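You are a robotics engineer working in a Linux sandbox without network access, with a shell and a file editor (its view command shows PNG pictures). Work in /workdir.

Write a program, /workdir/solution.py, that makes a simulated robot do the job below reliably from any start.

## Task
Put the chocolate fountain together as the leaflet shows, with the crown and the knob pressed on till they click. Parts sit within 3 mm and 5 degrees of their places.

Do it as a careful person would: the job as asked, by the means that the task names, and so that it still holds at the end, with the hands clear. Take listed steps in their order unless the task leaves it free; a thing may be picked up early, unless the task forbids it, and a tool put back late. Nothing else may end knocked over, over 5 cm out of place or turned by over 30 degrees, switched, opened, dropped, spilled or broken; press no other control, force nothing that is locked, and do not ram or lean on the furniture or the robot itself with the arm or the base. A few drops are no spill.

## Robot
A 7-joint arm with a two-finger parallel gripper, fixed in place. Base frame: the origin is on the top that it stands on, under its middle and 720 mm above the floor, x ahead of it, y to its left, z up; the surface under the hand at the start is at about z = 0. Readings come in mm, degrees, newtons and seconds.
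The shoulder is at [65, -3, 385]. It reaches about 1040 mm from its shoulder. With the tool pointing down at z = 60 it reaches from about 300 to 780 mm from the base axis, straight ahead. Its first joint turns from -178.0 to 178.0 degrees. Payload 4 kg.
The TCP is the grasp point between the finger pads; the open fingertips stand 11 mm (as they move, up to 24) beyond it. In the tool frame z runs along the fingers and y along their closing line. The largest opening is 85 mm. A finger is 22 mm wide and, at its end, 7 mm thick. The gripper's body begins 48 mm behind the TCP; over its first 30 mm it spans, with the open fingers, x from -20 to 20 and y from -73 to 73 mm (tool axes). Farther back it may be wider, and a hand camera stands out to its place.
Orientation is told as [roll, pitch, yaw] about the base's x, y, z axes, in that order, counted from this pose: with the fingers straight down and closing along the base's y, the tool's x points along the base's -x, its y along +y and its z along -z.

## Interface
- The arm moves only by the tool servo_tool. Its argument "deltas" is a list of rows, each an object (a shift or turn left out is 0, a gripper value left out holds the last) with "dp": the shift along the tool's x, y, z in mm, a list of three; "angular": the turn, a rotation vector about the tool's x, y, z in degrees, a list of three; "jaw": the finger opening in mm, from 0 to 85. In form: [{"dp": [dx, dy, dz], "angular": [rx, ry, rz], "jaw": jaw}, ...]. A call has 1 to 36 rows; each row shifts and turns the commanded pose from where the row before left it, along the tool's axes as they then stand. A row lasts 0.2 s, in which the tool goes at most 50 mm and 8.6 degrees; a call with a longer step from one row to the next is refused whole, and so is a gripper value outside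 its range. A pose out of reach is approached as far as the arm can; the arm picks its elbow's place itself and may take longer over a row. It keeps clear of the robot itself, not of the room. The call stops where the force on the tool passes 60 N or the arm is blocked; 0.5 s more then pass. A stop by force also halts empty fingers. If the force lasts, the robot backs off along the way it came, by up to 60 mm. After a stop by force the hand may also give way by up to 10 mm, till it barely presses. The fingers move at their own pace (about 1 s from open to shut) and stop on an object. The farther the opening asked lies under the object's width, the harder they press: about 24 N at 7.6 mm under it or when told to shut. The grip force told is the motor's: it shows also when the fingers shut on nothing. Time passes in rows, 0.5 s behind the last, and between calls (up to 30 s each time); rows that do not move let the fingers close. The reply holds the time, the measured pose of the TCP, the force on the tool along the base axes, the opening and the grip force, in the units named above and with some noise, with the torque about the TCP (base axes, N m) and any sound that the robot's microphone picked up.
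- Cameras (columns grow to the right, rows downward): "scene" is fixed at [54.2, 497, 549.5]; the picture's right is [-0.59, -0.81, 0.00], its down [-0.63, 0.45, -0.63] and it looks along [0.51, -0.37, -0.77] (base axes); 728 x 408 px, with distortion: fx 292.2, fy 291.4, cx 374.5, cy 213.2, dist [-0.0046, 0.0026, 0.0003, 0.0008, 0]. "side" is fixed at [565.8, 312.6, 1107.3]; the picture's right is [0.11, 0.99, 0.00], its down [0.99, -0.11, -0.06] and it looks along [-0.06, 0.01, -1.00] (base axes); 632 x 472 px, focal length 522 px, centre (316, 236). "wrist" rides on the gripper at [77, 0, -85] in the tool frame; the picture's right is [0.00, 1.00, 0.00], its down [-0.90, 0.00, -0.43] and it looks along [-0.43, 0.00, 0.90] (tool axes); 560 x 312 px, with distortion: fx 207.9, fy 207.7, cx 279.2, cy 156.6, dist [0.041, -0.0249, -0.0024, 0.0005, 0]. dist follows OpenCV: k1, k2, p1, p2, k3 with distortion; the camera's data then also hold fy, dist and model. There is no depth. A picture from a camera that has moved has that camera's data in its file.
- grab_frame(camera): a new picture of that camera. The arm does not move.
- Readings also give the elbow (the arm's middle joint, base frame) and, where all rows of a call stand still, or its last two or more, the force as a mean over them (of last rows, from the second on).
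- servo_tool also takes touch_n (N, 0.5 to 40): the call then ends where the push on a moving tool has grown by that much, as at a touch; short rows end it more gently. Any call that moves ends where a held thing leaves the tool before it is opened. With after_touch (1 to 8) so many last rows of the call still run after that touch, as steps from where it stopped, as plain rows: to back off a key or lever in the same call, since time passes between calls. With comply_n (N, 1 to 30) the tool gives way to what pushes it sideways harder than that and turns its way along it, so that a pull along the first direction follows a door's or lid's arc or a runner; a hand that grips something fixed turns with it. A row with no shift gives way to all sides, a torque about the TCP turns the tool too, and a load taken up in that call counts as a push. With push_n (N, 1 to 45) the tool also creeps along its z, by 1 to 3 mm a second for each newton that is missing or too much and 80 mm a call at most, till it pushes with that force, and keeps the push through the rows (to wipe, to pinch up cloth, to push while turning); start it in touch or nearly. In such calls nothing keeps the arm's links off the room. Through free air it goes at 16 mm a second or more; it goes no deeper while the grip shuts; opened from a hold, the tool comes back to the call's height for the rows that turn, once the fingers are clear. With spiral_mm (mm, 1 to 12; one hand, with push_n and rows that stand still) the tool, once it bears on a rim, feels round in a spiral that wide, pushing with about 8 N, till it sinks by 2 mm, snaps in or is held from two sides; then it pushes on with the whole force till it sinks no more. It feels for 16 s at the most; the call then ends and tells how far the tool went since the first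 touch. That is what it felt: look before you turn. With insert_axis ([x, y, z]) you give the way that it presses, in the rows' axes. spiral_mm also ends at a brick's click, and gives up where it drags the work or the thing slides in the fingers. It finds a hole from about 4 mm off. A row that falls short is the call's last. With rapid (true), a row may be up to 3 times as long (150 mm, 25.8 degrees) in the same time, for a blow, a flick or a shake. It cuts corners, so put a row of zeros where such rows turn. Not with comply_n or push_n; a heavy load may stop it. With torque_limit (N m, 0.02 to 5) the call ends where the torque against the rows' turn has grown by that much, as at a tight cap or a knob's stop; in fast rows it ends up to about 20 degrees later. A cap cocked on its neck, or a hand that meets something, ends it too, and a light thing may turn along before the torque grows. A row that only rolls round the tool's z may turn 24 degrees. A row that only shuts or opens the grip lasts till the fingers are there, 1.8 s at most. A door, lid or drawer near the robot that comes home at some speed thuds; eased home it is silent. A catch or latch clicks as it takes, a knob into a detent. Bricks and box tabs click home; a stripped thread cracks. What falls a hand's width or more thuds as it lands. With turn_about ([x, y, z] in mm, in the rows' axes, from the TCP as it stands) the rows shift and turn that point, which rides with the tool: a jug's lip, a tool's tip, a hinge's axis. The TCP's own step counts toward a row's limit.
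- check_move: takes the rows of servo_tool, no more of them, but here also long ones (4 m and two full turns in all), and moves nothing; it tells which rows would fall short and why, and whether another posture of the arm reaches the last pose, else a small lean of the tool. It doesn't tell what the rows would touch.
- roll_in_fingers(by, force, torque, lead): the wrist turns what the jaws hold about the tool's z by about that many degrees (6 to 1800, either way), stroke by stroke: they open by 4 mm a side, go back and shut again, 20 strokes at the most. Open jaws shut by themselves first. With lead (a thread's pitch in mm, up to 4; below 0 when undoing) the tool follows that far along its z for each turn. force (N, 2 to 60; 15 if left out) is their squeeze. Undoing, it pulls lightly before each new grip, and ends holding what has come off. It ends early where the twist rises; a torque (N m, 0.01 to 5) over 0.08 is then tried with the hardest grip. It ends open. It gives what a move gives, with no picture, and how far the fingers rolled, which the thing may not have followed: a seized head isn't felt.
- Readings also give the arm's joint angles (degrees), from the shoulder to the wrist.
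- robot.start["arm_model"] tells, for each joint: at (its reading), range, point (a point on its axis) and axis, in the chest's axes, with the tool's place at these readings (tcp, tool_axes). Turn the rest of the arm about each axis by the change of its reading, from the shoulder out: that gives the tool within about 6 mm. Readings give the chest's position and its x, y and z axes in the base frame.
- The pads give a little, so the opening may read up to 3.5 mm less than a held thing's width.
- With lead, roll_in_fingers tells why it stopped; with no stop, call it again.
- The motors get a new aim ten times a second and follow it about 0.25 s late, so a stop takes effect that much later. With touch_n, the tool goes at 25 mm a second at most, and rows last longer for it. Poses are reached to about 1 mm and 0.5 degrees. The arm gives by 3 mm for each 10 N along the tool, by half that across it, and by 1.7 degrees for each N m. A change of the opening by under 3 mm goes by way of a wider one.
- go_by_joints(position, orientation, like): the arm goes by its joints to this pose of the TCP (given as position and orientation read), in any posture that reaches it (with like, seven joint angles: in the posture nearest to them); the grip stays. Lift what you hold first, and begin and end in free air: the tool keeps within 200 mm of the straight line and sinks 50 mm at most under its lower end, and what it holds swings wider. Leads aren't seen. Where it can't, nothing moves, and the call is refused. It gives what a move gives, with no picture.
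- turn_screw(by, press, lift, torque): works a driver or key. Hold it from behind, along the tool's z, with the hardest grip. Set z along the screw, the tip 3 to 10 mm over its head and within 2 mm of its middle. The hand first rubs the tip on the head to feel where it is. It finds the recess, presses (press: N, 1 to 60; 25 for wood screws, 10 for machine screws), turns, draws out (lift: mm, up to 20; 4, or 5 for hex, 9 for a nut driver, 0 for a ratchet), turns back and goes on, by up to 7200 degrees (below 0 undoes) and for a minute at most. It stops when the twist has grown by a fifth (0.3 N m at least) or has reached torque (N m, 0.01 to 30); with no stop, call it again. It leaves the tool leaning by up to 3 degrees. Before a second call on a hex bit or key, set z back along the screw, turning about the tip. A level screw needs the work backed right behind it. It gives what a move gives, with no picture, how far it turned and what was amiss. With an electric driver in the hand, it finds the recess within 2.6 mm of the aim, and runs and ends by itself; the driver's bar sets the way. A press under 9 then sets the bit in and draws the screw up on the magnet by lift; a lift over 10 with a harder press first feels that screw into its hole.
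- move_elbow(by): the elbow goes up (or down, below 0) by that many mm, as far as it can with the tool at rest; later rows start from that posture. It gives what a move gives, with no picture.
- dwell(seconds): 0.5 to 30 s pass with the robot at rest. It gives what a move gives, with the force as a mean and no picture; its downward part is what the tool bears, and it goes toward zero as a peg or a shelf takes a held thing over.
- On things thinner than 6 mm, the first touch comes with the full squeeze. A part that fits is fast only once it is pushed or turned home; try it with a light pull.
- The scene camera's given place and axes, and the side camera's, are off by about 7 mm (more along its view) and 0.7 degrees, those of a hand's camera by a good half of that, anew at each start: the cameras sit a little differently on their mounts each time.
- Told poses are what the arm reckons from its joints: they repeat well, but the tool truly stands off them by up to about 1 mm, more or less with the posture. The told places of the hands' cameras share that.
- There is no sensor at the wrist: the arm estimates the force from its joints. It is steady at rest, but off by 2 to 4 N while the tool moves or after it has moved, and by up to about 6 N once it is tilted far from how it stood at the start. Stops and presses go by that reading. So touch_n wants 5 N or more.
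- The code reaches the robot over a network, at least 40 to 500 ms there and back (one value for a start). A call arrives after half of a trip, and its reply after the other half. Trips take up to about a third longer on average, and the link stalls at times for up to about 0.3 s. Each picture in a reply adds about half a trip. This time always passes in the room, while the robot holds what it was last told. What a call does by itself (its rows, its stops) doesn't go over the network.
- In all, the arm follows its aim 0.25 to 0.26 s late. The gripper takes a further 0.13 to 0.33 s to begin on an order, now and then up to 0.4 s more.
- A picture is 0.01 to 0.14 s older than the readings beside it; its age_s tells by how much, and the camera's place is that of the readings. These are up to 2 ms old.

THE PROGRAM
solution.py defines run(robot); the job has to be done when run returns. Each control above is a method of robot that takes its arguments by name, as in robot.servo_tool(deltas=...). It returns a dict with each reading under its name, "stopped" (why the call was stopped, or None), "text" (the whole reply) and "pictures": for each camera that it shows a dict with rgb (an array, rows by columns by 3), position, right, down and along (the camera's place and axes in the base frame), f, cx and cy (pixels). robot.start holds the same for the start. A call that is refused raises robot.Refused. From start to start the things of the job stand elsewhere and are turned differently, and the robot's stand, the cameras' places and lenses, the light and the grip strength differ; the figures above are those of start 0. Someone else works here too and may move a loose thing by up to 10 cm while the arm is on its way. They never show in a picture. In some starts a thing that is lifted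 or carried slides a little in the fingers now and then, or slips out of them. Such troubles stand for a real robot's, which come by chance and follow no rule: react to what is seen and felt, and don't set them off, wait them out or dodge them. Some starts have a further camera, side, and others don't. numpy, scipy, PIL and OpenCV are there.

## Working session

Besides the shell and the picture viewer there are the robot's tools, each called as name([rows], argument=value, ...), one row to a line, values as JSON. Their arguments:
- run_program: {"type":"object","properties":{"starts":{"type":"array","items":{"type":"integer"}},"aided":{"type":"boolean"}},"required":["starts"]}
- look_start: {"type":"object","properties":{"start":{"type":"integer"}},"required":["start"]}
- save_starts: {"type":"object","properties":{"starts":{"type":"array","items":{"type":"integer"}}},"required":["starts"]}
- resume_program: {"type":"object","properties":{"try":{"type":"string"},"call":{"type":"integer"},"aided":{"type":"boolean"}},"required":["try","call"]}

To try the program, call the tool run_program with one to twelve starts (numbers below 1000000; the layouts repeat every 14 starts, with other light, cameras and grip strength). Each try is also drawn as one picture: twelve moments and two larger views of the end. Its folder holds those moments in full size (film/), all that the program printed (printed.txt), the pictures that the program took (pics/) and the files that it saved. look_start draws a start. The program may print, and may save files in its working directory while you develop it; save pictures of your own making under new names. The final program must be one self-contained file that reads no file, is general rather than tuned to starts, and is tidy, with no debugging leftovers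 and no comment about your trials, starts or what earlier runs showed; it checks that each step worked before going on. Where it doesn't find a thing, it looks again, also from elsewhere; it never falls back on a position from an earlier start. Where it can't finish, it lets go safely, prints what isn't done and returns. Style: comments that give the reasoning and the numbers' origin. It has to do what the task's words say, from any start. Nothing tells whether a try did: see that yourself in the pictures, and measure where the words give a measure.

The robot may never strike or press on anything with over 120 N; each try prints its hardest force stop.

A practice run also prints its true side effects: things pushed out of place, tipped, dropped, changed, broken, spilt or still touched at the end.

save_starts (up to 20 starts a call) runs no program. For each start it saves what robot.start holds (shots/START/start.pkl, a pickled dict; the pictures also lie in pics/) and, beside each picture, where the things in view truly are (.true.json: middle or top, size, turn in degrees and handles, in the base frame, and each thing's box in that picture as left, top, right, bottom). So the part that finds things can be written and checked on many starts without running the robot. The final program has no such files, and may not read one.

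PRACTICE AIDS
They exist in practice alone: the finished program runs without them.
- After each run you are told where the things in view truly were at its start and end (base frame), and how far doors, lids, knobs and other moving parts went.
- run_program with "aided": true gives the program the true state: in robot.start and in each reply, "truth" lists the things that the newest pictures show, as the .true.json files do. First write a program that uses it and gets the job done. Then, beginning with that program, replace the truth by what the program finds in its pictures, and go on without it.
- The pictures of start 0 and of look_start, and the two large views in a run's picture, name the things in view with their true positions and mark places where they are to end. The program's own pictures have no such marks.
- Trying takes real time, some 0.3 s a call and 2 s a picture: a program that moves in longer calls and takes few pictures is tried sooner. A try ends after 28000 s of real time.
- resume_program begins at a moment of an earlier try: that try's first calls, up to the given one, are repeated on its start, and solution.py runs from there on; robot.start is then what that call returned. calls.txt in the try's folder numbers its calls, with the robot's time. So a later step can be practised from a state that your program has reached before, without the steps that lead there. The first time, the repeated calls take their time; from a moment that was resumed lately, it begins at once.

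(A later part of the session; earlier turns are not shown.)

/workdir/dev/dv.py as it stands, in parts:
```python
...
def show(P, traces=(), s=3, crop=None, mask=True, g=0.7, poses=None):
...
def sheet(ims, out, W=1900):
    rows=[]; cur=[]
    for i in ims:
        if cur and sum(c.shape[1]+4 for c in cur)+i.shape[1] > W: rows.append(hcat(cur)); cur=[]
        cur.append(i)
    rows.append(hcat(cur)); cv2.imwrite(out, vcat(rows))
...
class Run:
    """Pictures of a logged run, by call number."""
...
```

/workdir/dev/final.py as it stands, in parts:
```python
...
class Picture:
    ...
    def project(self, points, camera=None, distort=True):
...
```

```bash
cd /workdir && cat dev/dv.py; sed -n '/FETCH auger/,/GAP/p' runs/017_start58/log.txt | cut -c1-200 | sed -n '20,70p'
```

```text
import pickle, glob, sys, os
for _f in sorted(glob.glob('/workdir/src/p[1-6]*.py')): exec(compile(open(_f).read(), _f, 'exec'))
E0 = np.array([0.84,-2.34,1.59,-0.16,0.38,0.08])
def load(f, mount=np.zeros(6), w=None):
    d = pickle.load(open(f, 'rb'))
    pic = d['pic']
    if 'p' in d and 'R' in d: tool = Pose(d['p'], d['R'])
    else:
        M = np.array([pic['right'], pic['down'], pic['along']]).T
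        Mt = np.array([[0,1,0],[-0.9,0,-0.43],[-0.43,0,0.9]]).T; Mt/=np.linalg.norm(Mt,axis=0)
        R = M@Mt.T; tool = Pose(pic['position']-R@[76.7,-0.2,-83.7], R)
    P = Picture(pic, tool, w or d.get('w') or 85, mount); P.raw = pic['rgb']; P.truth = {t['name']: t for t in d.get('truth') or []}; P.name = f.split('/')[-1][:-4]
    return P
def show(P, traces=(), s=3, crop=None, mask=True, g=0.7, poses=None):
    im = cv2.resize((255*(P.raw[:,:,::-1]/255.)**g).astype(np.uint8), None, fx=s, fy=s, interpolation=cv2.INTER_CUBIC)
    if mask:
        m = cv2.resize(P.free, None, fx=s, fy=s, interpolation=cv2.INTER_NEAREST)
        cs,_ = cv2.findContours(m, cv2.RETR_LIST, cv2.CHAIN_APPROX_SIMPLE); cv2.drawContours(im, cs, -1, (0,200,255), 1)
    for t in traces:
        if not len(t.uv): continue
        off, m = t.match(np.zeros(len(t.uv)), 1.0)
        for (u,v),o,mm in zip(t.uv,off,m):
            cv2.circle(im, (int(((u+.5)*s-.5)*16), int(((v+.5)*s-.5)*16)), 20, (0,255,0) if mm>0.3 and abs(o)<0.8 else (0,0,255), -1, cv2.LINE_AA, 4)
    if crop == 'auto' and any(len(t.uv) for t in traces):
        uv = np.concatenate([t.uv for t in traces]); a = np.maximum(uv.min(0)-10,0).astype(int); b = (uv.max(0)+10).astype(int)
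        im = im[a[1]*s:b[1]*s, a[0]*s:b[0]*s]
    im = im[::-1, ::-1].copy(); cv2.putText(im, P.name, (4,14), 0, 0.5, (0,255,255), 1)
    return im
def hcat(ims):
    h = max(i.shape[0] for i in ims); return np.hstack([np.pad(i, ((0, h - i.shape[0]), (0, 4), (0, 0))) for i in ims])
def vcat(ims):
    w = max(i.shape[1] for i in ims); return np.vstack([np.pad(i, ((0, 4), (0, w - i.shape[1]), (0, 0))) for i in ims])
def sheet(ims, out, W=1900):
    rows=[]; cur=[]
    for i in ims:
        if cur and sum(c.shape[1]+4 for c in cur)+i.shape[1] > W: rows.append(hcat(cur)); cur=[]
        cur.append(i)
    rows.append(hcat(cur)); cv2.imwrite(out, vcat(rows))
TN = {'base':'chocolate fountain base','basin':'fountain basin','auger':'fountain auger','tower':'fountain tower','largest tier':'largest fountain tier','large tier':'large fountain tier','small tier':'small fountain tier','smallest tier':'smallest fountain tier','crown':'fountain crown','knob':'control knob'}
def truth_pose(P, n):
    t = P.truth.get(TN[n])
    if not t: return None
    c = np.array(t['centre'], float); c[2] = t['foot_top_z'][0]-1.0
    if n == 'base': c -= 32*heading(t['yaw']-90); c[2]=0; return Pose(c,turn(UP*(t['yaw']-90)))
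    return Pose(c)
import json
class Run:
    """Pictures of a logged run, by call number."""
    def __init__(s, d):
        s.d = d if d.startswith('/') else '/workdir/runs/' + d
        s.meta = pickle.load(open(s.d + '/meta.pkl', 'rb'))
        files = sorted(f for f in glob.glob(s.d + '/pics/*_wrist.png') if not f.endswith('000_wrist.png'))
        files.sort(key=lambda f: int(os.path.basename(f).split('_')[0]))
        assert len(files) >= len(s.meta), (len(files), len(s.meta))
        s.files = {m['n']: f for m, f in zip(s.meta, files)}; s.by = {m['n']: m for m in s.meta}
        s.mount = s.meta[-1]['mount']
    def __getitem__(s, n):
        m = s.by[n]; f = s.files[n]; pic = json.load(open(f[:-3] + 'json'))
        pic = pic.get('camera_data', pic); pic['rgb'] = cv2.imread(f)[:, :, ::-1].copy()
        P = Picture(pic, Pose(*m['tool']), m['w'], s.mount); P.raw = pic['rgb']; P.truth = {t['name']: t for t in m['truth']}; P.name = f'{os.path.basename(s.d)} {n}'; P.m = m
        return P
      fit auger [61] q0.65 n64 sh1.00 [514.4 38.5 8.0] tilt[0.0 0.0] d[-0.2 0.1 0.0] TRUE[514.0 38.0] z[9.0, 175.0] yaw3.0 tilt0
      fit auger [61] q0.46 n60 sh1.00 [512.6 38.2 -0.7] tilt[0.0 0.0] d[-2.0 -0.2 0.0] TRUE[514.0 38.0] z[9.0, 175.0] yaw3.0 tilt0
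      fit auger [58, 61] q0.71 n112 sh1.00 [514.6 38.2 8.3] tilt[0.0 0.1] d[0.2 -0.2 0.3] TRUE[514.0 38.0] z[9.0, 175.0] yaw3.0 tilt0
      fit auger [58, 61] q0.69 n112 sh1.00 [514.5 38.4 8.1] tilt[0.0 0.0] d[0.1 -0.0 0.1] TRUE[514.0 38.0] z[9.0, 175.0] yaw3.0 tilt0
      fit auger [58, 61] q0.42 n108 sh1.00 [514.2 38.4 -0.6] tilt[0.0 0.0] d[-0.3 -0.1 0.1] TRUE[514.0 38.0] z[9.0, 175.0] yaw3.0 tilt0
  #62 grip 0 w9.9 g23.7 moved[0.2 0.0 0.2] F[1 2 2]
  #63 t125 step[0.0 0.0 25.0] {'pace': 8} p[514.9 38.0 197.9] err[0.3 -0.1 0.0] [0.0 0.0 0.0] F[1 0 -1] w9.9  
TAKEN auger az 10 [-0.6 0.0 164.8] tilt[0.2 -0.0]
  #65 t130 step[-220.4 142.8 1.9] {'pace': 18, 'jaw': None} p[294.1 181.0 199.9] err[-0.4 0.2 0.1] [0.0 0.0 0.6] F[1 1 2] w9.9  [52 20 18 131 -11 30 -36]
  #66 t132 step[0.4 -0.2 106.2] {'pace': 18, 'jaw': None} p[294.8 180.8 306.1] err[0.3 0.0 -0.0] [-0.0 -0.0 -0.4] F[1 -0 -1] w9.9  [56 6 20 121 -2 53 -46]
  #67 t135 step[95.5 175.5 0.0] {'pace': 18, 'jaw': None} p[390.2 356.3 306.0] err[-0.1 -0.0 -0.1] [-0.1 0.0 -0.0] F[-0 0 0] w9.9  [59 29 19 88 -10 65 -50]
  #68 t136 step[0.1 0.0 0.1] {'pace': 25, 'touch': None} p[389.9 356.1 306.1] err[-0.4 -0.2 -0.0] [-0.1 0.0 -0.0] F[-0 0 0] w9.9  
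  #69 LOOK
      fit auger [69] q0.56 n43 sh0.67 [390.4 355.8 141.3] tilt[-0.2 0.1] d[0.6 -0.1 -0.0] TRUE[390.0 356.0] z[142.0, 308.0] yaw-19.0 tilt0
      fit auger [69] q0.61 n46 sh0.68 [391.6 355.6 146.0] tilt[-0.6 0.2] d[1.8 -0.3 4.7] TRUE[390.0 356.0] z[142.0, 308.0] yaw-19.0 tilt0
      fit auger [69] q0.57 n43 sh0.67 [390.8 355.6 142.7] tilt[-0.2 0.3] d[1.0 -0.2 1.4] TRUE[390.0 356.0] z[142.0, 308.0] yaw-19.0 tilt0
   HELD [1.2 -0.1 160.1] change [1.8 -0.1 -4.7] [0.0 0.7 0.0]
      fit basin [69] q0.55 n177 sh0.90 [391.4 355.4 59.7] tilt[0.0 0.0] d[1.2 -1.0 0.4] TRUE[390.0 356.0] z[60.0, 96.0] yaw22.0 tilt0
      fit base [69] q0.71 n51 sh0.28 [391.4 355.4 -0.7] tilt[0.0 0.0] d[-0.1 0.0 -0.0] yaw-18.5 TRUE[389.7 356.4] z[0.0, 85.0] yaw-19.0 tilt0
  #70 t139 step[1.6 -0.8 -50.7] {'pace': 25, 'touch': 8} p[392.2 355.5 255.9] err[0.7 0.2 0.5] [0.3 0.2 -0.0] F[2 -0 1] w9.5  
  #71 LOOK
      fit auger [71] q0.52 n43 sh0.63 [390.7 356.8 95.9] tilt[0.5 -0.4] d[-0.9 0.2 0.1] TRUE[390.0 357.0] z[92.0, 258.0] yaw-23.0 tilt1
      fit auger [71] q0.53 n43 sh0.63 [390.7 356.8 96.1] tilt[0.5 -0.4] d[-0.9 0.2 0.3] TRUE[390.0 357.0] z[92.0, 258.0] yaw-23.0 tilt1
      fit auger [71] q0.54 n43 sh0.67 [389.9 356.6 93.3] tilt[1.1 -0.2] d[-1.7 0.0 -2.5] TRUE[390.0 357.0] z[92.0, 258.0] yaw-23.0 tilt1
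   HELD [0.2 -0.1 160.0] change [-0.9 -0.1 -0.1] [0.0 -0.3 -0.0]
      fit basin [71] q0.58 n167 sh0.85 [391.9 355.5 59.9] tilt[0.0 0.0] d[0.5 0.0 0.6] TRUE[390.0 356.0] z[60.0, 96.0] yaw22.0 tilt0
      fit base [71] q0.90 n34 sh0.18 [391.9 355.5 -0.6] tilt[0.0 0.0] d[0.0 0.0 0.1] yaw-18.5 TRUE[389.7 356.4] z[0.0, 85.0] yaw-19.0 tilt0
  #72 t141 step[-0.2 -0.2 -6.6] {'pace': 4, 'touch': 7} p[391.9 355.1 249.1] err[-0.1 -0.2 -0.2] [-0.2 0.2 -0.0] F[1 0 2] w9.5  
  #73 t143 step[0.1 0.2 -25.8] {'pace': 3, 'touch': 7} p[392.1 355.8 235.9] err[0.1 0.5 12.6] [0.2 -0.2 -0.0] F[-1 1 2] w9.5 stopped in row 8: the force on the tool changed by as much a 
   GAP 4.6 az -11.397457927818287 off [0.0 0.0 0.0] lateral [0.6 1.0]
```

```bash
cd /workdir && sed -n '/TAKEN auger/,/FETCH tower/p' runs/017_start50/log.txt | grep -vE 'fit (base|basin)' | cut -c1-190 | head -70; sed -n 1,40p src/p4_fit.py; tail -8 src/p3z_shapes.py
```

```text
TAKEN auger az 0 [-0.3 0.0 164.1] tilt[0.3 -0.4]
  #67 t125 step[0.0 0.0 21.6] {'pace': 18} p[509.2 31.2 218.9] err[0.4 0.1 -0.2] [0.0 0.0 0.0] F[0 -1 1] w10.0  
  #68 t128 step[-66.9 184.6 0.2] {'pace': 18, 'jaw': None} p[442.2 216.4 218.5] err[-0.1 0.6 -0.6] [-0.2 -0.1 -0.0] F[0 -2 -1] w9.6  [38 30 13 104 -9 46 -17]
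  #69 t130 step[0.1 -0.6 86.9] {'pace': 18, 'jaw': None} p[442.1 215.1 306.2] err[-0.2 -0.7 0.8] [-0.2 -0.1 -0.0] F[1 -1 1] w9.6  
  #70 t133 step[-50.5 141.9 -0.8] {'pace': 18, 'jaw': None} p[391.1 357.6 304.7] err[-0.5 0.6 -0.7] [0.1 -0.1 -0.0] F[2 -0 1] w9.6  [55 29 13 88 -7 63 -37]
  #71 t134 step[0.5 -0.6 0.7] {'pace': 25, 'touch': None} p[392.5 356.5 305.9] err[0.9 -0.5 0.5] [0.2 0.4 -0.1] F[0 -0 1] w9.6  
  #72 LOOK
      fit auger [72] q0.60 n44 sh0.68 [392.3 358.1 141.8] tilt[0.3 -0.1] d[0.5 -0.1 -0.0] TRUE[392.0 358.0] z[141.0, 308.0] yaw17.0 tilt1
      fit auger [72] q0.59 n44 sh0.68 [392.3 358.1 141.8] tilt[0.3 -0.1] d[0.5 -0.1 -0.1] TRUE[392.0 358.0] z[141.0, 308.0] yaw17.0 tilt1
      fit auger [72] q0.70 n43 sh0.66 [392.5 358.2 142.6] tilt[0.9 -0.4] d[0.7 0.0 0.7] TRUE[392.0 358.0] z[141.0, 308.0] yaw17.0 tilt1
   HELD [0.2 0.2 164.1] change [0.5 0.2 0.0] [-0.0 0.1 -0.0]
  #73 t136 step[-0.9 0.4 -46.5] {'pace': 25, 'touch': 8} p[391.3 357.1 259.2] err[-0.3 0.2 -0.2] [0.1 0.1 0.2] F[1 -1 2] w9.6  
  #74 LOOK
      fit auger [74] q0.59 n45 sh0.69 [391.7 358.2 95.2] tilt[0.1 -0.0] d[-0.0 -0.2 0.0] TRUE[391.0 359.0] z[95.0, 261.0] yaw18.0 tilt1
      fit auger [74] q0.60 n45 sh0.69 [391.6 358.2 94.8] tilt[0.2 -0.0] d[-0.1 -0.2 -0.3] TRUE[391.0 359.0] z[95.0, 261.0] yaw18.0 tilt1
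      fit auger [74] q0.73 n44 sh0.68 [391.7 358.4 95.5] tilt[0.7 -0.3] d[0.0 -0.0 0.4] TRUE[391.0 359.0] z[95.0, 261.0] yaw18.0 tilt1
   HELD [0.2 0.4 164.0] change [-0.1 0.2 -0.1] [-0.0 -0.0 0.0]
  #75 t138 step[-0.3 0.7 -5.9] {'pace': 4, 'touch': 7} p[391.3 357.0 253.5] err[0.3 -0.8 0.2] [-0.1 -0.3 0.2] F[1 -0 2] w9.6  
  #76 t139 step[-0.3 0.8 -1.7] {'touch': 7} p[390.8 358.5 251.6] err[-0.2 0.7 -0.2] [-0.1 0.0 -0.1] F[0 -1 2] w9.6  
  #77 t140 step[0.2 -0.7 -1.3] {'touch': 7} p[390.5 357.2 250.7] err[-0.5 -0.6 0.4] [-0.1 0.0 -0.1] F[-0 0 2] w9.6  
  #78 t141 step[0.5 0.6 -23.4] {'pace': 3, 'touch': 7} p[391.5 357.6 245.4] err[0.5 -0.2 18.1] [-0.1 -0.1 -0.1] F[1 -1 2] w9.6 stopped in row 5: the force on the tool changed by as much a 
   GAP 10.1 az 3.9285931376080256 off [0.0 0.0 0.0] lateral [0.7 -0.4]
  #79 t143 step[0.0 0.0 15.9] {'pace': 6} p[391.0 357.5 261.1] err[-0.5 -0.1 -0.2] [-0.0 0.1 0.0] F[1 -0 0] w9.6  
  #80 t144 step[0.2 0.2 -1.8] {'pace': 25, 'touch': 8} p[390.8 358.3 259.4] err[-0.4 0.6 0.1] [-0.1 -0.1 -0.0] F[1 -1 1] w9.6  
  #81 LOOK
      fit auger [81] q0.60 n45 sh0.69 [391.6 359.1 95.6] tilt[-0.1 0.1] d[-0.0 -0.2 0.2] TRUE[391.0 359.0] z[95.0, 261.0] yaw26.0 tilt0
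      fit auger [81] q0.59 n44 sh0.68 [391.4 359.1 94.5] tilt[0.1 0.1] d[-0.3 -0.2 -0.9] TRUE[391.0 359.0] z[95.0, 261.0] yaw26.0 tilt0
      fit auger [81] q0.66 n44 sh0.68 [391.9 359.4 96.6] tilt[0.1 -0.2] d[0.2 0.1 1.3] TRUE[391.0 359.0] z[95.0, 261.0] yaw26.0 tilt0
   HELD [0.1 0.5 163.8] change [-0.0 0.2 -0.2] [-0.0 0.0 -0.0]
  #82 t146 step[1.1 1.3 -6.3] {'pace': 4, 'touch': 7} p[392.3 359.8 252.6] err[0.4 0.2 -0.5] [-0.1 -0.1 -0.0] F[0 -1 0] w9.6  
  #83 t146 step[-0.4 -0.2 -1.0] {'touch': 7} p[391.5 358.9 252.2] err[-0.4 -0.7 0.6] [0.2 0.2 0.4] F[0 -1 -0] w9.6  
  #84 t147 step[0.4 0.7 -2.1] {'touch': 7} p[391.7 360.1 250.2] err[-0.2 0.5 0.1] [0.2 0.2 -0.1] F[1 -1 0] w9.6  
  #85 t148 step[0.2 -0.5 -23.1] {'pace': 3, 'touch': 7} p[392.2 359.8 249.4] err[0.3 0.2 22.3] [0.1 0.2 -0.1] F[1 -1 1] w9.6 stopped in row 4: the force on the tool changed by as much a 
   GAP 14.3 az 12.928593137608026 off [0.0 0.0 0.0] lateral [-0.2 0.3]
  #86 t150 step[0.0 0.0 13.0] {'pace': 6} p[391.7 359.8 262.6] err[-0.5 0.0 0.2] [0.1 0.0 0.0] F[2 -1 -1] w9.6  
  #87 t151 step[0.2 -0.2 -3.5] {'pace': 25, 'touch': 8} p[391.9 359.5 258.2] err[0.0 -0.1 -0.9] [-0.3 -0.3 -0.1] F[0 -1 1] w9.6  
  #88 LOOK
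      fit auger [88] q0.58 n45 sh0.69 [393.0 359.3 94.4] tilt[-0.1 0.4] d[-0.2 -0.2 -0.0] TRUE[392.0 360.0] z[94.0, 260.0] yaw26.0 tilt0
      fit auger [88] q0.61 n43 sh0.66 [393.1 359.4 94.8] tilt[-0.2 0.4] d[-0.1 -0.2 0.4] TRUE[392.0 360.0] z[94.0, 260.0] yaw26.0 tilt0
      fit auger [88] q0.63 n44 sh0.68 [393.2 359.7 95.7] tilt[0.0 0.1] d[0.0 0.1 1.3] TRUE[392.0 360.0] z[94.0, 260.0] yaw26.0 tilt0
   HELD [-0.1 0.7 163.8] change [-0.3 0.1 0.0] [-0.0 -0.2 0.0]
  #89 t152 step[-0.5 -0.2 -5.1] {'pace': 4, 'touch': 7} p[392.0 359.7 254.0] err[0.6 0.4 0.9] [0.2 -0.2 0.4] F[0 -1 1] w9.6  
  #90 t153 step[-0.6 -0.4 -2.4] {'touch': 7} p[391.0 359.1 251.9] err[-0.4 -0.2 0.3] [-0.2 0.3 -0.1] F[0 -0 -0] w9.6  
  #91 t154 step[0.4 0.2 -1.8] {'touch': 7} p[391.3 359.5 249.3] err[-0.1 0.2 -0.8] [0.2 -0.2 -0.1] F[-1 0 1] w9.6  
  #92 t156 step[0.1 -0.2 -22.2] {'pace': 3, 'touch': 7} p[391.5 359.8 249.1] err[0.1 0.5 22.0] [0.1 -0.2 -0.1] F[-0 0 1] w9.6 stopped in row 4: the force on the tool changed by as much a 
   GAP 14.0 az 12.928593137608026 off [0.0 0.0 0.0] lateral [0.8 0.9]
  #93 t157 step[0.0 0.0 13.0] {'pace': 6} p[391.6 359.3 262.9] err[0.1 -0.5 0.8] [0.1 0.0 0.0] F[0 -1 0] w9.6  
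  #94 t158 step[-0.2 -0.0 -3.8] {'pace': 25, 'touch': 8} p[391.4 359.3 257.8] err[0.0 0.0 -1.3] [-0.4 0.3 0.4] F[-1 -2 0] w9.6  
  #95 LOOK
      fit auger [95] q0.61 n44 sh0.68 [391.0 359.4 94.0] tilt[0.4 0.3] d[-0.3 0.2 0.1] TRUE[391.0 360.0] z[93.0, 260.0] yaw27.0 tilt1
      fit auger [95] q0.63 n43 sh0.66 [390.7 359.3 92.9] tilt[0.6 0.4] d[-0.6 0.1 -1.1] TRUE[391.0 360.0] z[93.0, 260.0] yaw27.0 tilt1
      fit auger [95] q0.67 n43 sh0.66 [391.3 359.8 95.5] tilt[0.7 0.1] d[-0.0 0.6 1.5] TRUE[391.0 360.0] z[93.0, 260.0] yaw27.0 tilt1
   HELD [-0.4 0.4 163.8] change [-0.2 -0.3 -0.1] [0.1 -0.1 0.0]
  #96 t159 step[1.0 -0.3 -4.7] {'pace': 4, 'touch': 7} p[392.5 359.2 253.2] err[0.1 0.2 0.1] [0.3 -0.0 -0.2] F[1 -2 -1] w9.6  
  #97 t161 step[-0.1 -0.2 -26.1] {'pace': 3, 'touch': 7} p[392.6 358.8 245.8] err[0.2 -0.2 18.7] [-0.1 -0.0 -0.2] F[0 -1 1] w9.6 stopped in row 6: the force on the tool changed by as much a 
   GAP 10.7 az 12.928593137608026 off [1.0 0.1 0.0] lateral [1.3 -0.4]
  #98 t162 step[0.0 0.0 15.3] {'pace': 6} p[391.3 358.7 260.7] err[-1.3 -0.1 -0.4] [0.1 0.0 0.0] F[-0 -0 1] w9.6  
  #99 t164 step[-0.2 0.5 -1.6] {'pace': 25, 'touch': 8} p[391.9 359.4 259.1] err[0.8 0.2 0.0] [-0.0 -0.0 0.3] F[0 -0 0] w9.6  
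  #100 LOOK
      fit auger [100] q0.64 n44 sh0.68 [392.4 359.7 95.3] tilt[0.3 0.1] d[-0.7 -0.4 -0.1] TRUE[392.0 360.0] z[94.0, 261.0] yaw9.0 tilt1
      fit auger [100] q0.67 n43 sh0.66 [392.0 359.7 94.0] tilt[0.4 0.1] d[-1.0 -0.4 -1.4] TRUE[392.0 360.0] z[94.0, 261.0] yaw9.0 tilt1
      fit auger [100] q0.72 n44 sh0.68 [392.2 359.8 95.0] tilt[0.8 -0.2] d[-0.8 -0.3 -0.3] TRUE[392.0 360.0] z[94.0, 261.0] yaw9.0 tilt1
   HELD [-1.0 0.9 163.8] change [-0.6 0.5 0.0] [-0.1 -0.3 0.0]
  #101 t165 step[-0.2 0.2 -6.0] {'pace': 4, 'touch': 7} p[391.6 359.8 253.4] err[-0.1 0.2 0.3] [-0.1 0.2 -0.2] F[0 1 1] w9.6  
  #102 t168 step[0.1 -0.2 -26.3] {'pace': 3, 'touch': 7} p[391.7 359.1 236.3] err[0.0 -0.5 9.2] [-0.2 -0.2 -0.1] F[-0 -1 1] w9.6 stopped in row 9: the force on the tool changed by as much a 
   GAP 1.2 az -5.071406862391974 off [1.0 0.1 0.0] lateral [1.5 -1.1]
  #103 t169 step[0.0 0.0 2.5] {} p[391.6 359.0 238.7] err[-0.1 -0.1 -0.1] [-0.1 0.0 -0.0] F[0 -2 0] w9.6  
  #104 grip 28.0 w27.6 g0.1 moved[0.2 0.4 0.3] F[1 -0 1]
  #105 t172 step[-0.1 -0.8 60.0] {'pace': 15} p[391.4 358.5 299.0] err[-0.3 -0.1 0.0] [0.0 0.0 0.0] F[1 -0 -1] w27.6  
  #106 LOOK


def freedom(shift, tilt=(0, 0, 0), axes=np.eye(3)):
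    """The ways a pose may be off, as rows of shift (mm) and turn (degrees), each one standard deviation."""
    rows = np.diag([*shift, *tilt]).astype(float) @ np.kron(np.eye(2), axes.T)
    return rows[np.any(rows != 0, axis=1)]


class Fit:
    """The pose near a guess at which a shape's edges lie on the edges of the pictures.

    quality is the share of the visible outline that lies on an edge, count the number of its points,
    share how much of the outline the best picture shows.
    """

    def __init__(self, shape, guess, pictures, ways, others=(), pivot=None):
        pivot = guess.p if pivot is None else pivot

        def place(q):
            return guess.turned(q @ ways[:, 3:], pivot).shifted(q @ ways[:, :3])

        def trace(q, reach):
            traces = [Trace(shape, place(q), picture, reach, others) for picture in pictures]
            traces = [t for t in traces if len(t.uv) >= 5]
            return traces, [np.stack([t.shift(place(q + d)) for d in np.eye(len(q)) * 0.02], 1) / 0.02 for t in traces]

        q = np.zeros(len(ways))
        self.pose, self.quality, self.count, self.share, self.traces = guess, 0.0, 0, 0.0, []
        traces, slopes = trace(q, 0)
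        if not traces:
            return
        # Reflections make false edges, so the pose is first sought among random tries, in narrowing rounds.
        spread = max(np.percentile(np.linalg.norm(s, axis=1), 80) for s in slopes)
        tries = np.random.default_rng(0).normal(size=(min(60 * 3 ** (len(q) - 1), 2000), len(q)))
        tries[0], scale = 0, 1.0
        while scale * spread > 0.6:
            traces, slopes = trace(q, min(2.5 * scale * spread + 1, 30))
            score = -1.0 * np.sum((q + scale * tries) ** 2, 1)
            for t, slope in zip(traces, slopes):
                width = max(0.2 * scale * spread, 0.7)
                   [(16.55, 164.8), (13.45, 164.8), (19.3, 133.5), (21.85, 105.5), (24.4, 77.5), (27.1, 48.8), (27, -0.3)],
                   [((16.9, 135), (16.9, 165)), ((19.4, 107), (19.4, 133)), ((21.9, 79), (21.9, 105)), ((24.4, 51), (24.4, 77)), ((26.9, 0), (26.9, 49))]),
    'largest tier': tier(62, 27.9), 'large tier': tier(53, 25.4), 'small tier': tier(44, 22.9), 'smallest tier': tier(35, 20.4),
    'crown': Shape([(17.5, 0), (20, 0), (20, 12), (26.8, 23.8), (24.3, 24), (15.8, 13), (13.5, 13), (13.5, 8), (17.5, 8), (17.5, 0)],
                   [(26.8, 23.7), (24.25, 24.1), (15.8, 13.1), (13.45, 13), (20.25, 0)], [((20.1, 0), (20.1, 12))]),
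    'knob': Shape([(0, 0), (12.8, 0), (12.8, 12), (11.3, 19.3), (0, 19.3)], [(11.3, 19.3), (12.7, 0)], [((12.8, 0), (12.8, 12))]),
}
BOARD = 8.0
```

```bash
cd /workdir && grep -E 'LOOK$|LOOK_FOR|CANDID|PICKED' runs/017_start44/log.txt | sed -n '15,36p' | cut -c1-250; cat > /tmp/a.py <<'E'
import sys; sys.path.insert(0,'/workdir/dev')
from dv import *
r=Run('017_start44'); ns=[n for n in r.by if n>70][:6]
print(ns, r[ns[1]].truth.get('fountain auger'))
sheet([show(r[n],s=1 if 0 else 2,mask=False) for n in ns[:4]],'/workdir/v/a.png',2300)
E
python3 /tmp/a.py
```

```text
  #58 LOOK
  #60 LOOK
  #63 LOOK
  #73 LOOK
LOOK_FOR auger
  #76 LOOK
  #78 LOOK
  #80 LOOK
CANDIDATES auger []  TRUE[379.0 261.0] z[-2.0, 26.0] yaw-207.0 tilt90
PICKED auger False [327.6 161.2 8.0] tilt[0.0 0.0]  TRUE[379.0 261.0] z[-2.0, 26.0] yaw-207.0 tilt90
  #82 LOOK
  #84 LOOK
  #86 LOOK
  #88 LOOK
  #90 LOOK
  #92 LOOK
CANDIDATES auger ['0.29 [517.0 677.1 11.6] tilt[-17.9 -0.1]', '0.28 [465.3 676.7 8.0] tilt[0.0 0.0]', '0.24 [513.9 733.9 11.9] tilt[-11.8 -11.7]']  TRUE[379.0 261.0] z[-2.0, 26.0] yaw-207.0 tilt90
  #95 LOOK
  #99 LOOK
CANDIDATES auger ['0.23 [469.2 675.9 7.6] tilt[15.4 -0.8]']  TRUE[379.0 261.0] z[-2.0, 26.0] yaw-207.0 tilt90
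  #103 LOOK
  #107 LOOK
[73, 76, 78, 80, 82, 84] {'name': 'fountain auger', 'centre': [379.0, 261.0, 12.0], 'size': [24.0, 24.0, 166.0], 'yaw': -117.0, 'tilt': 90, 'foot_top_z': [-2.0, 26.0]}
```

View /workdir/v/a.png

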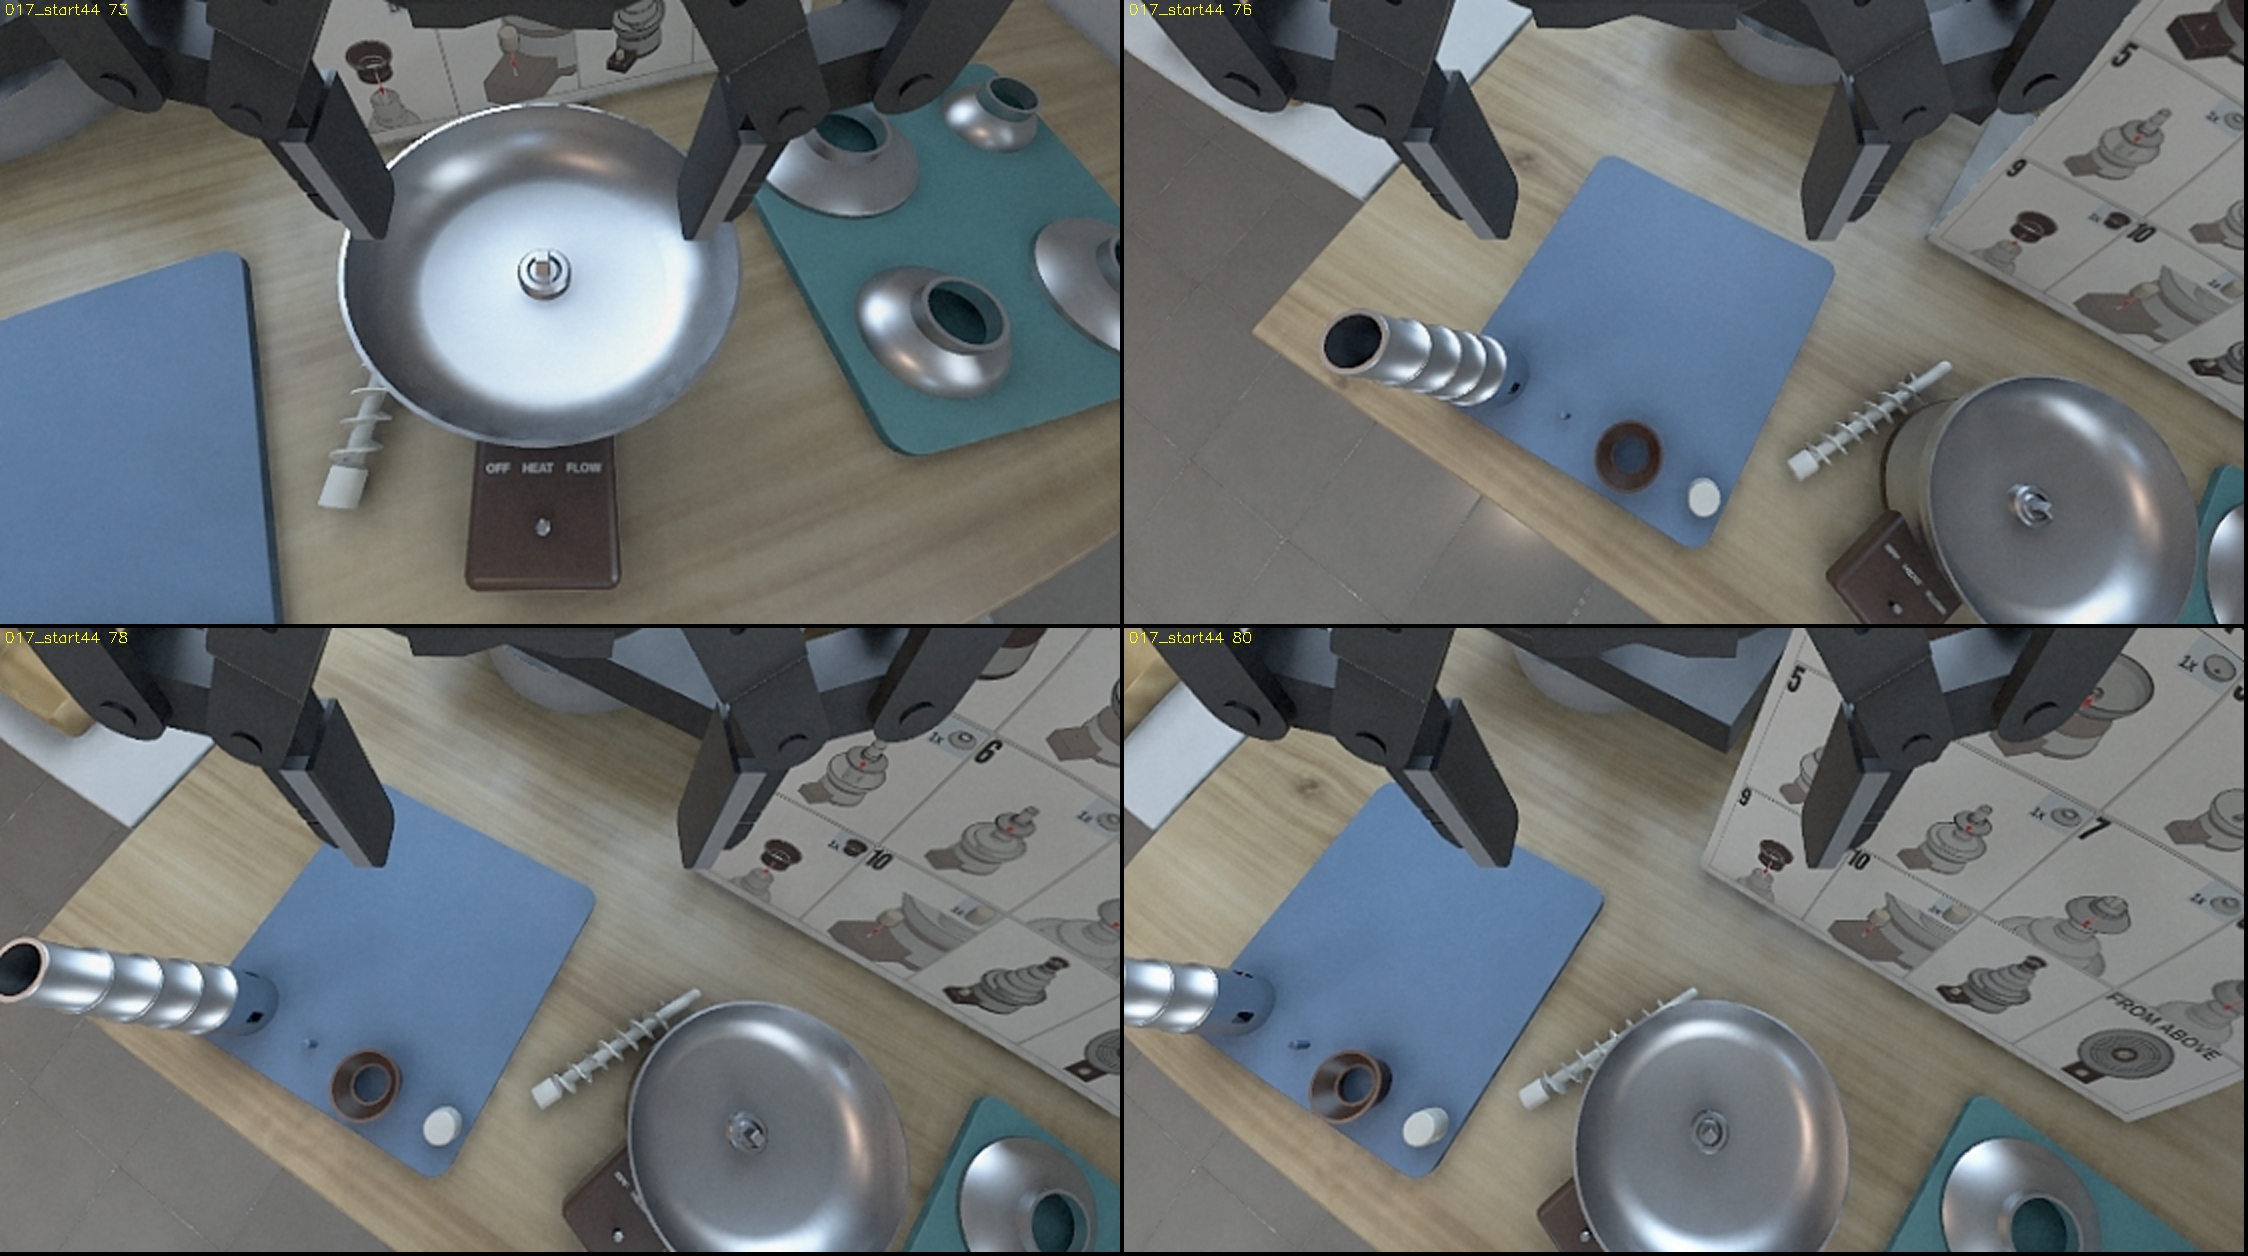

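```bash
cd /workdir && cat dev/slides.py | head -40; cat dev/fallen.py; cat dev/sub.py; cat dev/drop.py; cat dev/fake.py
```

```text
exec(open('/workdir/dev/dv.py').read())
H={'basin':36,'auger':166,'tower':165,'crown':24,'knob':19}
for d in sys.argv[1:]:
    meta=pickle.load(open(d+'/meta.pkl','rb')); out=[]; ref={}
    for m in meta:
        T={t['name']:t for t in m['truth']}; tool=Pose(*m['tool'])
        for n in TN:
            t=T.get(TN[n])
            if not t or n=='base' or n in m['built']: continue
            c=tool.inverse()(t['centre']); yaw=t['yaw']-azimuth_of(-tool.R[:,1])
            if m['held']!=n:
                if np.linalg.norm(c)<110: ref[n]=(c,yaw,m['w'])
            elif n in ref:
                dc=(c-ref[n][0])@tool.R.T; dy=wrap(yaw-ref[n][1])
                if abs(dc[2])>1.6 or np.hypot(*dc[:2])>2.8 or abs(dy)>4 or t['tilt']>2:
                    out.append(f"{n}#{m['n']} d{np.round(dc,1)} yaw{dy:.0f} tilt{t['tilt']} w{m['w']}")
    print(d, *out, sep='\n    ')
exec(open('/workdir/dev/dv.py').read()); import time
def scene_of(m):
    s=Scene(); s.base=Pose(*m['base']); s.built=list(m['built']); s.loose={n:Pose(*p) for n,p in m['loose'].items()}; return s
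for f in sorted(glob.glob('/workdir/runs/013_*/drops.pkl')):
    R=Run(os.path.dirname(f))
    for d in pickle.load(open(f,'rb')):
        t=d['truth']
        if not t or t['centre'][2]<0 or not any(k in d['name'] for k in sys.argv[1].split(',')): continue
        if len(sys.argv)>2 and not eval(sys.argv[2]): continue
        P=[R[n] for n in d['more'] or d['views']]; s=scene_of(P[0].m); near=np.array(t['centre'][:2]) if d['more'] else d['near'][:2]
        if not os.environ.get('RAW'):
            n0=(d['more'] or d['views'])[0]; C=[]
            for n,m in R.by.items():
                tt=[x for x in m['truth'] if x['name']==t['name']]
                if n>n0 and tt and np.linalg.norm(np.array(tt[0]['centre'])-t['centre'])<1.5 and m['tool'][0][2]>240 and not m['held']:
                    Q=R[n]; b=flat_distance(Q.camera.p,P[0].camera.p)
                    if 70<b<260: C.append((abs(b-140),Q))
            C=[c[1] for c in sorted(C,key=lambda c:c[0])]
            if not C: C=[P[1]]
            far=[c for c in C if flat_distance(c.camera.p,C[0].camera.p)>60]
            P=[P[0],C[0]]+far[:1]
        t0=time.time(); M=[]
        om=Scene.merit
        def mm(self,n,f):
            r=om(self,n,f); M.append((r,f)); return r
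        Scene.merit=mm
        s.loose[d["name"]]=Pose([*near,8]); C=s.candidates(d["name"],P,(near-140,near+140)); Scene.merit=om; mid=SHAPES[d["name"]].middle
        print(f.split('/')[-2][4:],d['name'],'true tilt',t['tilt'],len(P),'|',[(np.round(p(mid)-t['centre']).astype(int).tolist(),round(tilt_of(p)),round(float(m),2)) for m,p in C],f'{time.time()-t0:.0f}s',flush=True)
def sub(p, *pairs):
    s=open(p).read()
    for a,b in pairs:
        assert a in s, a
        s=s.replace(a,b)
    open(p,'w').write(s)
def between(p, a, b, new):
    s=open(p).read(); i=s.index(a); j=s.index(b,i); open(p,'w').write(s[:i]+new+s[j:])


# ---- practice: let parts fall on purpose and take pictures
def _drop(s, name, rng, out):
    az = s.fetch(name); arm = s.arm
    az = min(range(-150, 210, 10), key=lambda a: s.placing_cost(name, a))
    goal = s.carrying_pose(az, STEPS[name].stations[0])
    path = [arm.tool] + s.route(goal) + [goal]
    L = [np.linalg.norm(b.p - a.p) for a, b in zip(path, path[1:])]
    f = rng.uniform(0.1, 1.0); at = f * sum(L)
    for a, b, l in zip(path, path[1:], L):
        if at > l: s.move(b, pace=32); at -= l; continue
        rows, axes = arm.rows(b.p - arm.tool.p, turn_from(arm.tool.R, b.R), 32)
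        rows[max(0, int(at / l * len(rows)) - 2)]['jaw'] = STEPS[name].width + 10
        arm.read(arm.robot.servo_tool(deltas=rows[:int(at / l * len(rows)) + 3])); arm.axes = arm.tool.R
        break
    near = (arm.tool * s.in_hand).p; s.held = None
    arm.robot.dwell(seconds=3); arm.step(UP * 20, jaw=85)
    ns = [s.view(near * [1, 1, 0], side).n for side in (0, 50, -50)]
    t = _S['truth'].get(_TN[name]); near2 = []
    if t and t['centre'][2] > 0 and flat_distance(t['centre'], near) > 120:
        near2 = [s.view(np.array(t['centre']) * [1, 1, 0], side).n for side in (0, 50, -50)]
    out.append(dict(name=name, near=near, views=ns, more=near2, truth=t, f=f)); _pk.dump(out, open('drops.pkl', 'wb'))
    print(name[:7], f'{f:.1f}', t and (_v(np.array(t['centre'])[:2] - near[:2], 0), t['tilt'], t['foot_top_z'][0]), end='; ')
    if t and t['centre'][2] > 0: s.loose[name] = Pose([*t['centre'][:2], t['foot_top_z'][0]])
def _practice(s):
    rng = np.random.default_rng(int(abs(s.arm.robot.start['pictures']['scene']['position'][0]) * 1000))
    s.survey(); s.inspect_base(); out = []
    k = [3, 3, 3, 1, 1, 0][rng.integers(6)]
    names = list(STEPS)
    for name in names[:k]: s.install(s.fetch(name))
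    for name in names[k:] if k == 3 else names[k:3] + names[7:]:
        try: _drop(s, name, rng, out)
        except Trouble as e:
            print(name[:7], 'TROUBLE', e, end='; '); s.arm.grip(85); s.held = None
Job.run = _practice
exec(open('/workdir/dev/final.py').read())
import json,glob,time
TN = {'base':'chocolate fountain base','basin':'fountain basin','auger':'fountain auger','tower':'fountain tower','largest tier':'largest fountain tier','large tier':'large fountain tier','small tier':'small fountain tier','smallest tier':'smallest fountain tier','crown':'fountain crown','knob':'control knob'}
class R:
    start={'position':[400,300,330],'orientation':[0,0,0],'width':85}; Refused=KeyError
    def check_move(s,deltas): return {}
for s in range(14):
    T={}
    for f in glob.glob(f'/workdir/shots/{s}/pics/*.true.json'):
        for t in json.load(open(f))['things']: T[t['name']]=t
    if any(v not in T for v in TN.values()): print(s,'missing'); continue
    j=Job(R()); c_=j.scene; t0=time.time()
    for n,v in TN.items():
        c=np.array(T[v]['centre'],float); c[2]=BOARD
        if n=='base': y=T[v]['yaw']-90; c_.base=Pose((c-32*heading(y))*[1,1,0],turn(UP*y))
        else: c_.loose[n]=Pose(c)
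    j.board=T[TN['auger']]['yaw']-90; out=[]
    for n in STEPS:
        a,l=j.choose_way(n); p=grip_pose(n,c_.loose[n],a,l); c=c_.crowding(p,STEPS[n].width+18,n); st=strain(p); ih=p.inverse()*c_.loose.pop(n)
        b=min(j.placing_azimuths(n,a),key=lambda x:j.placing_cost(n,ih,x))
        c_.held,c_.in_hand=n,ih; j.arm.tool=p.shifted(UP*25); j.arm.width=STEPS[n].width; g=j.over_seat(b,STEPS[n].stations[0])
        j.gripped=STEPS[n].width; r=j.carrying_route(g); er=min(map(elbow_room,poses_along(r))); low=(r[0]*ih).p[2]; c_.held=None
        if STEPS[n].lean<30: out.append(f"{n[:2]} {a}({c:.0f},{st:.0f})>{b:.0f}({j.placing_cost(n,ih,b):.0f})h{low:.0f},{flat_distance(r[-2].p,g.p):.0f}@{wrap(azimuth_of(r[-2].p-g.p)-azimuth_of(p.p-g.p)):.0f}")
        c_.built.append(n)
    print(s,' '.join(out),round(time.time()-t0,1))
```

```bash
cd /workdir && cat > /tmp/a.py <<'E'
import sys; sys.path.insert(0,'/workdir/dev')
from dv import *
r=Run('017_start44'); ims=[]
for n in (73,76,78):
    P=r[n]; uv=P.project(np.array([379,261,11.]))
    x,y=uv.astype(int); im=P.raw[max(y-50,0):y+50,max(x-55,0):x+55,::-1]
    ims.append(cv2.resize(im,None,fx=5,fy=5,interpolation=cv2.INTER_CUBIC)[::-1,::-1].copy())
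sheet(ims,'/workdir/v/a.png',1700)
E
python3 /tmp/a.py
```

```text
(no output)
```

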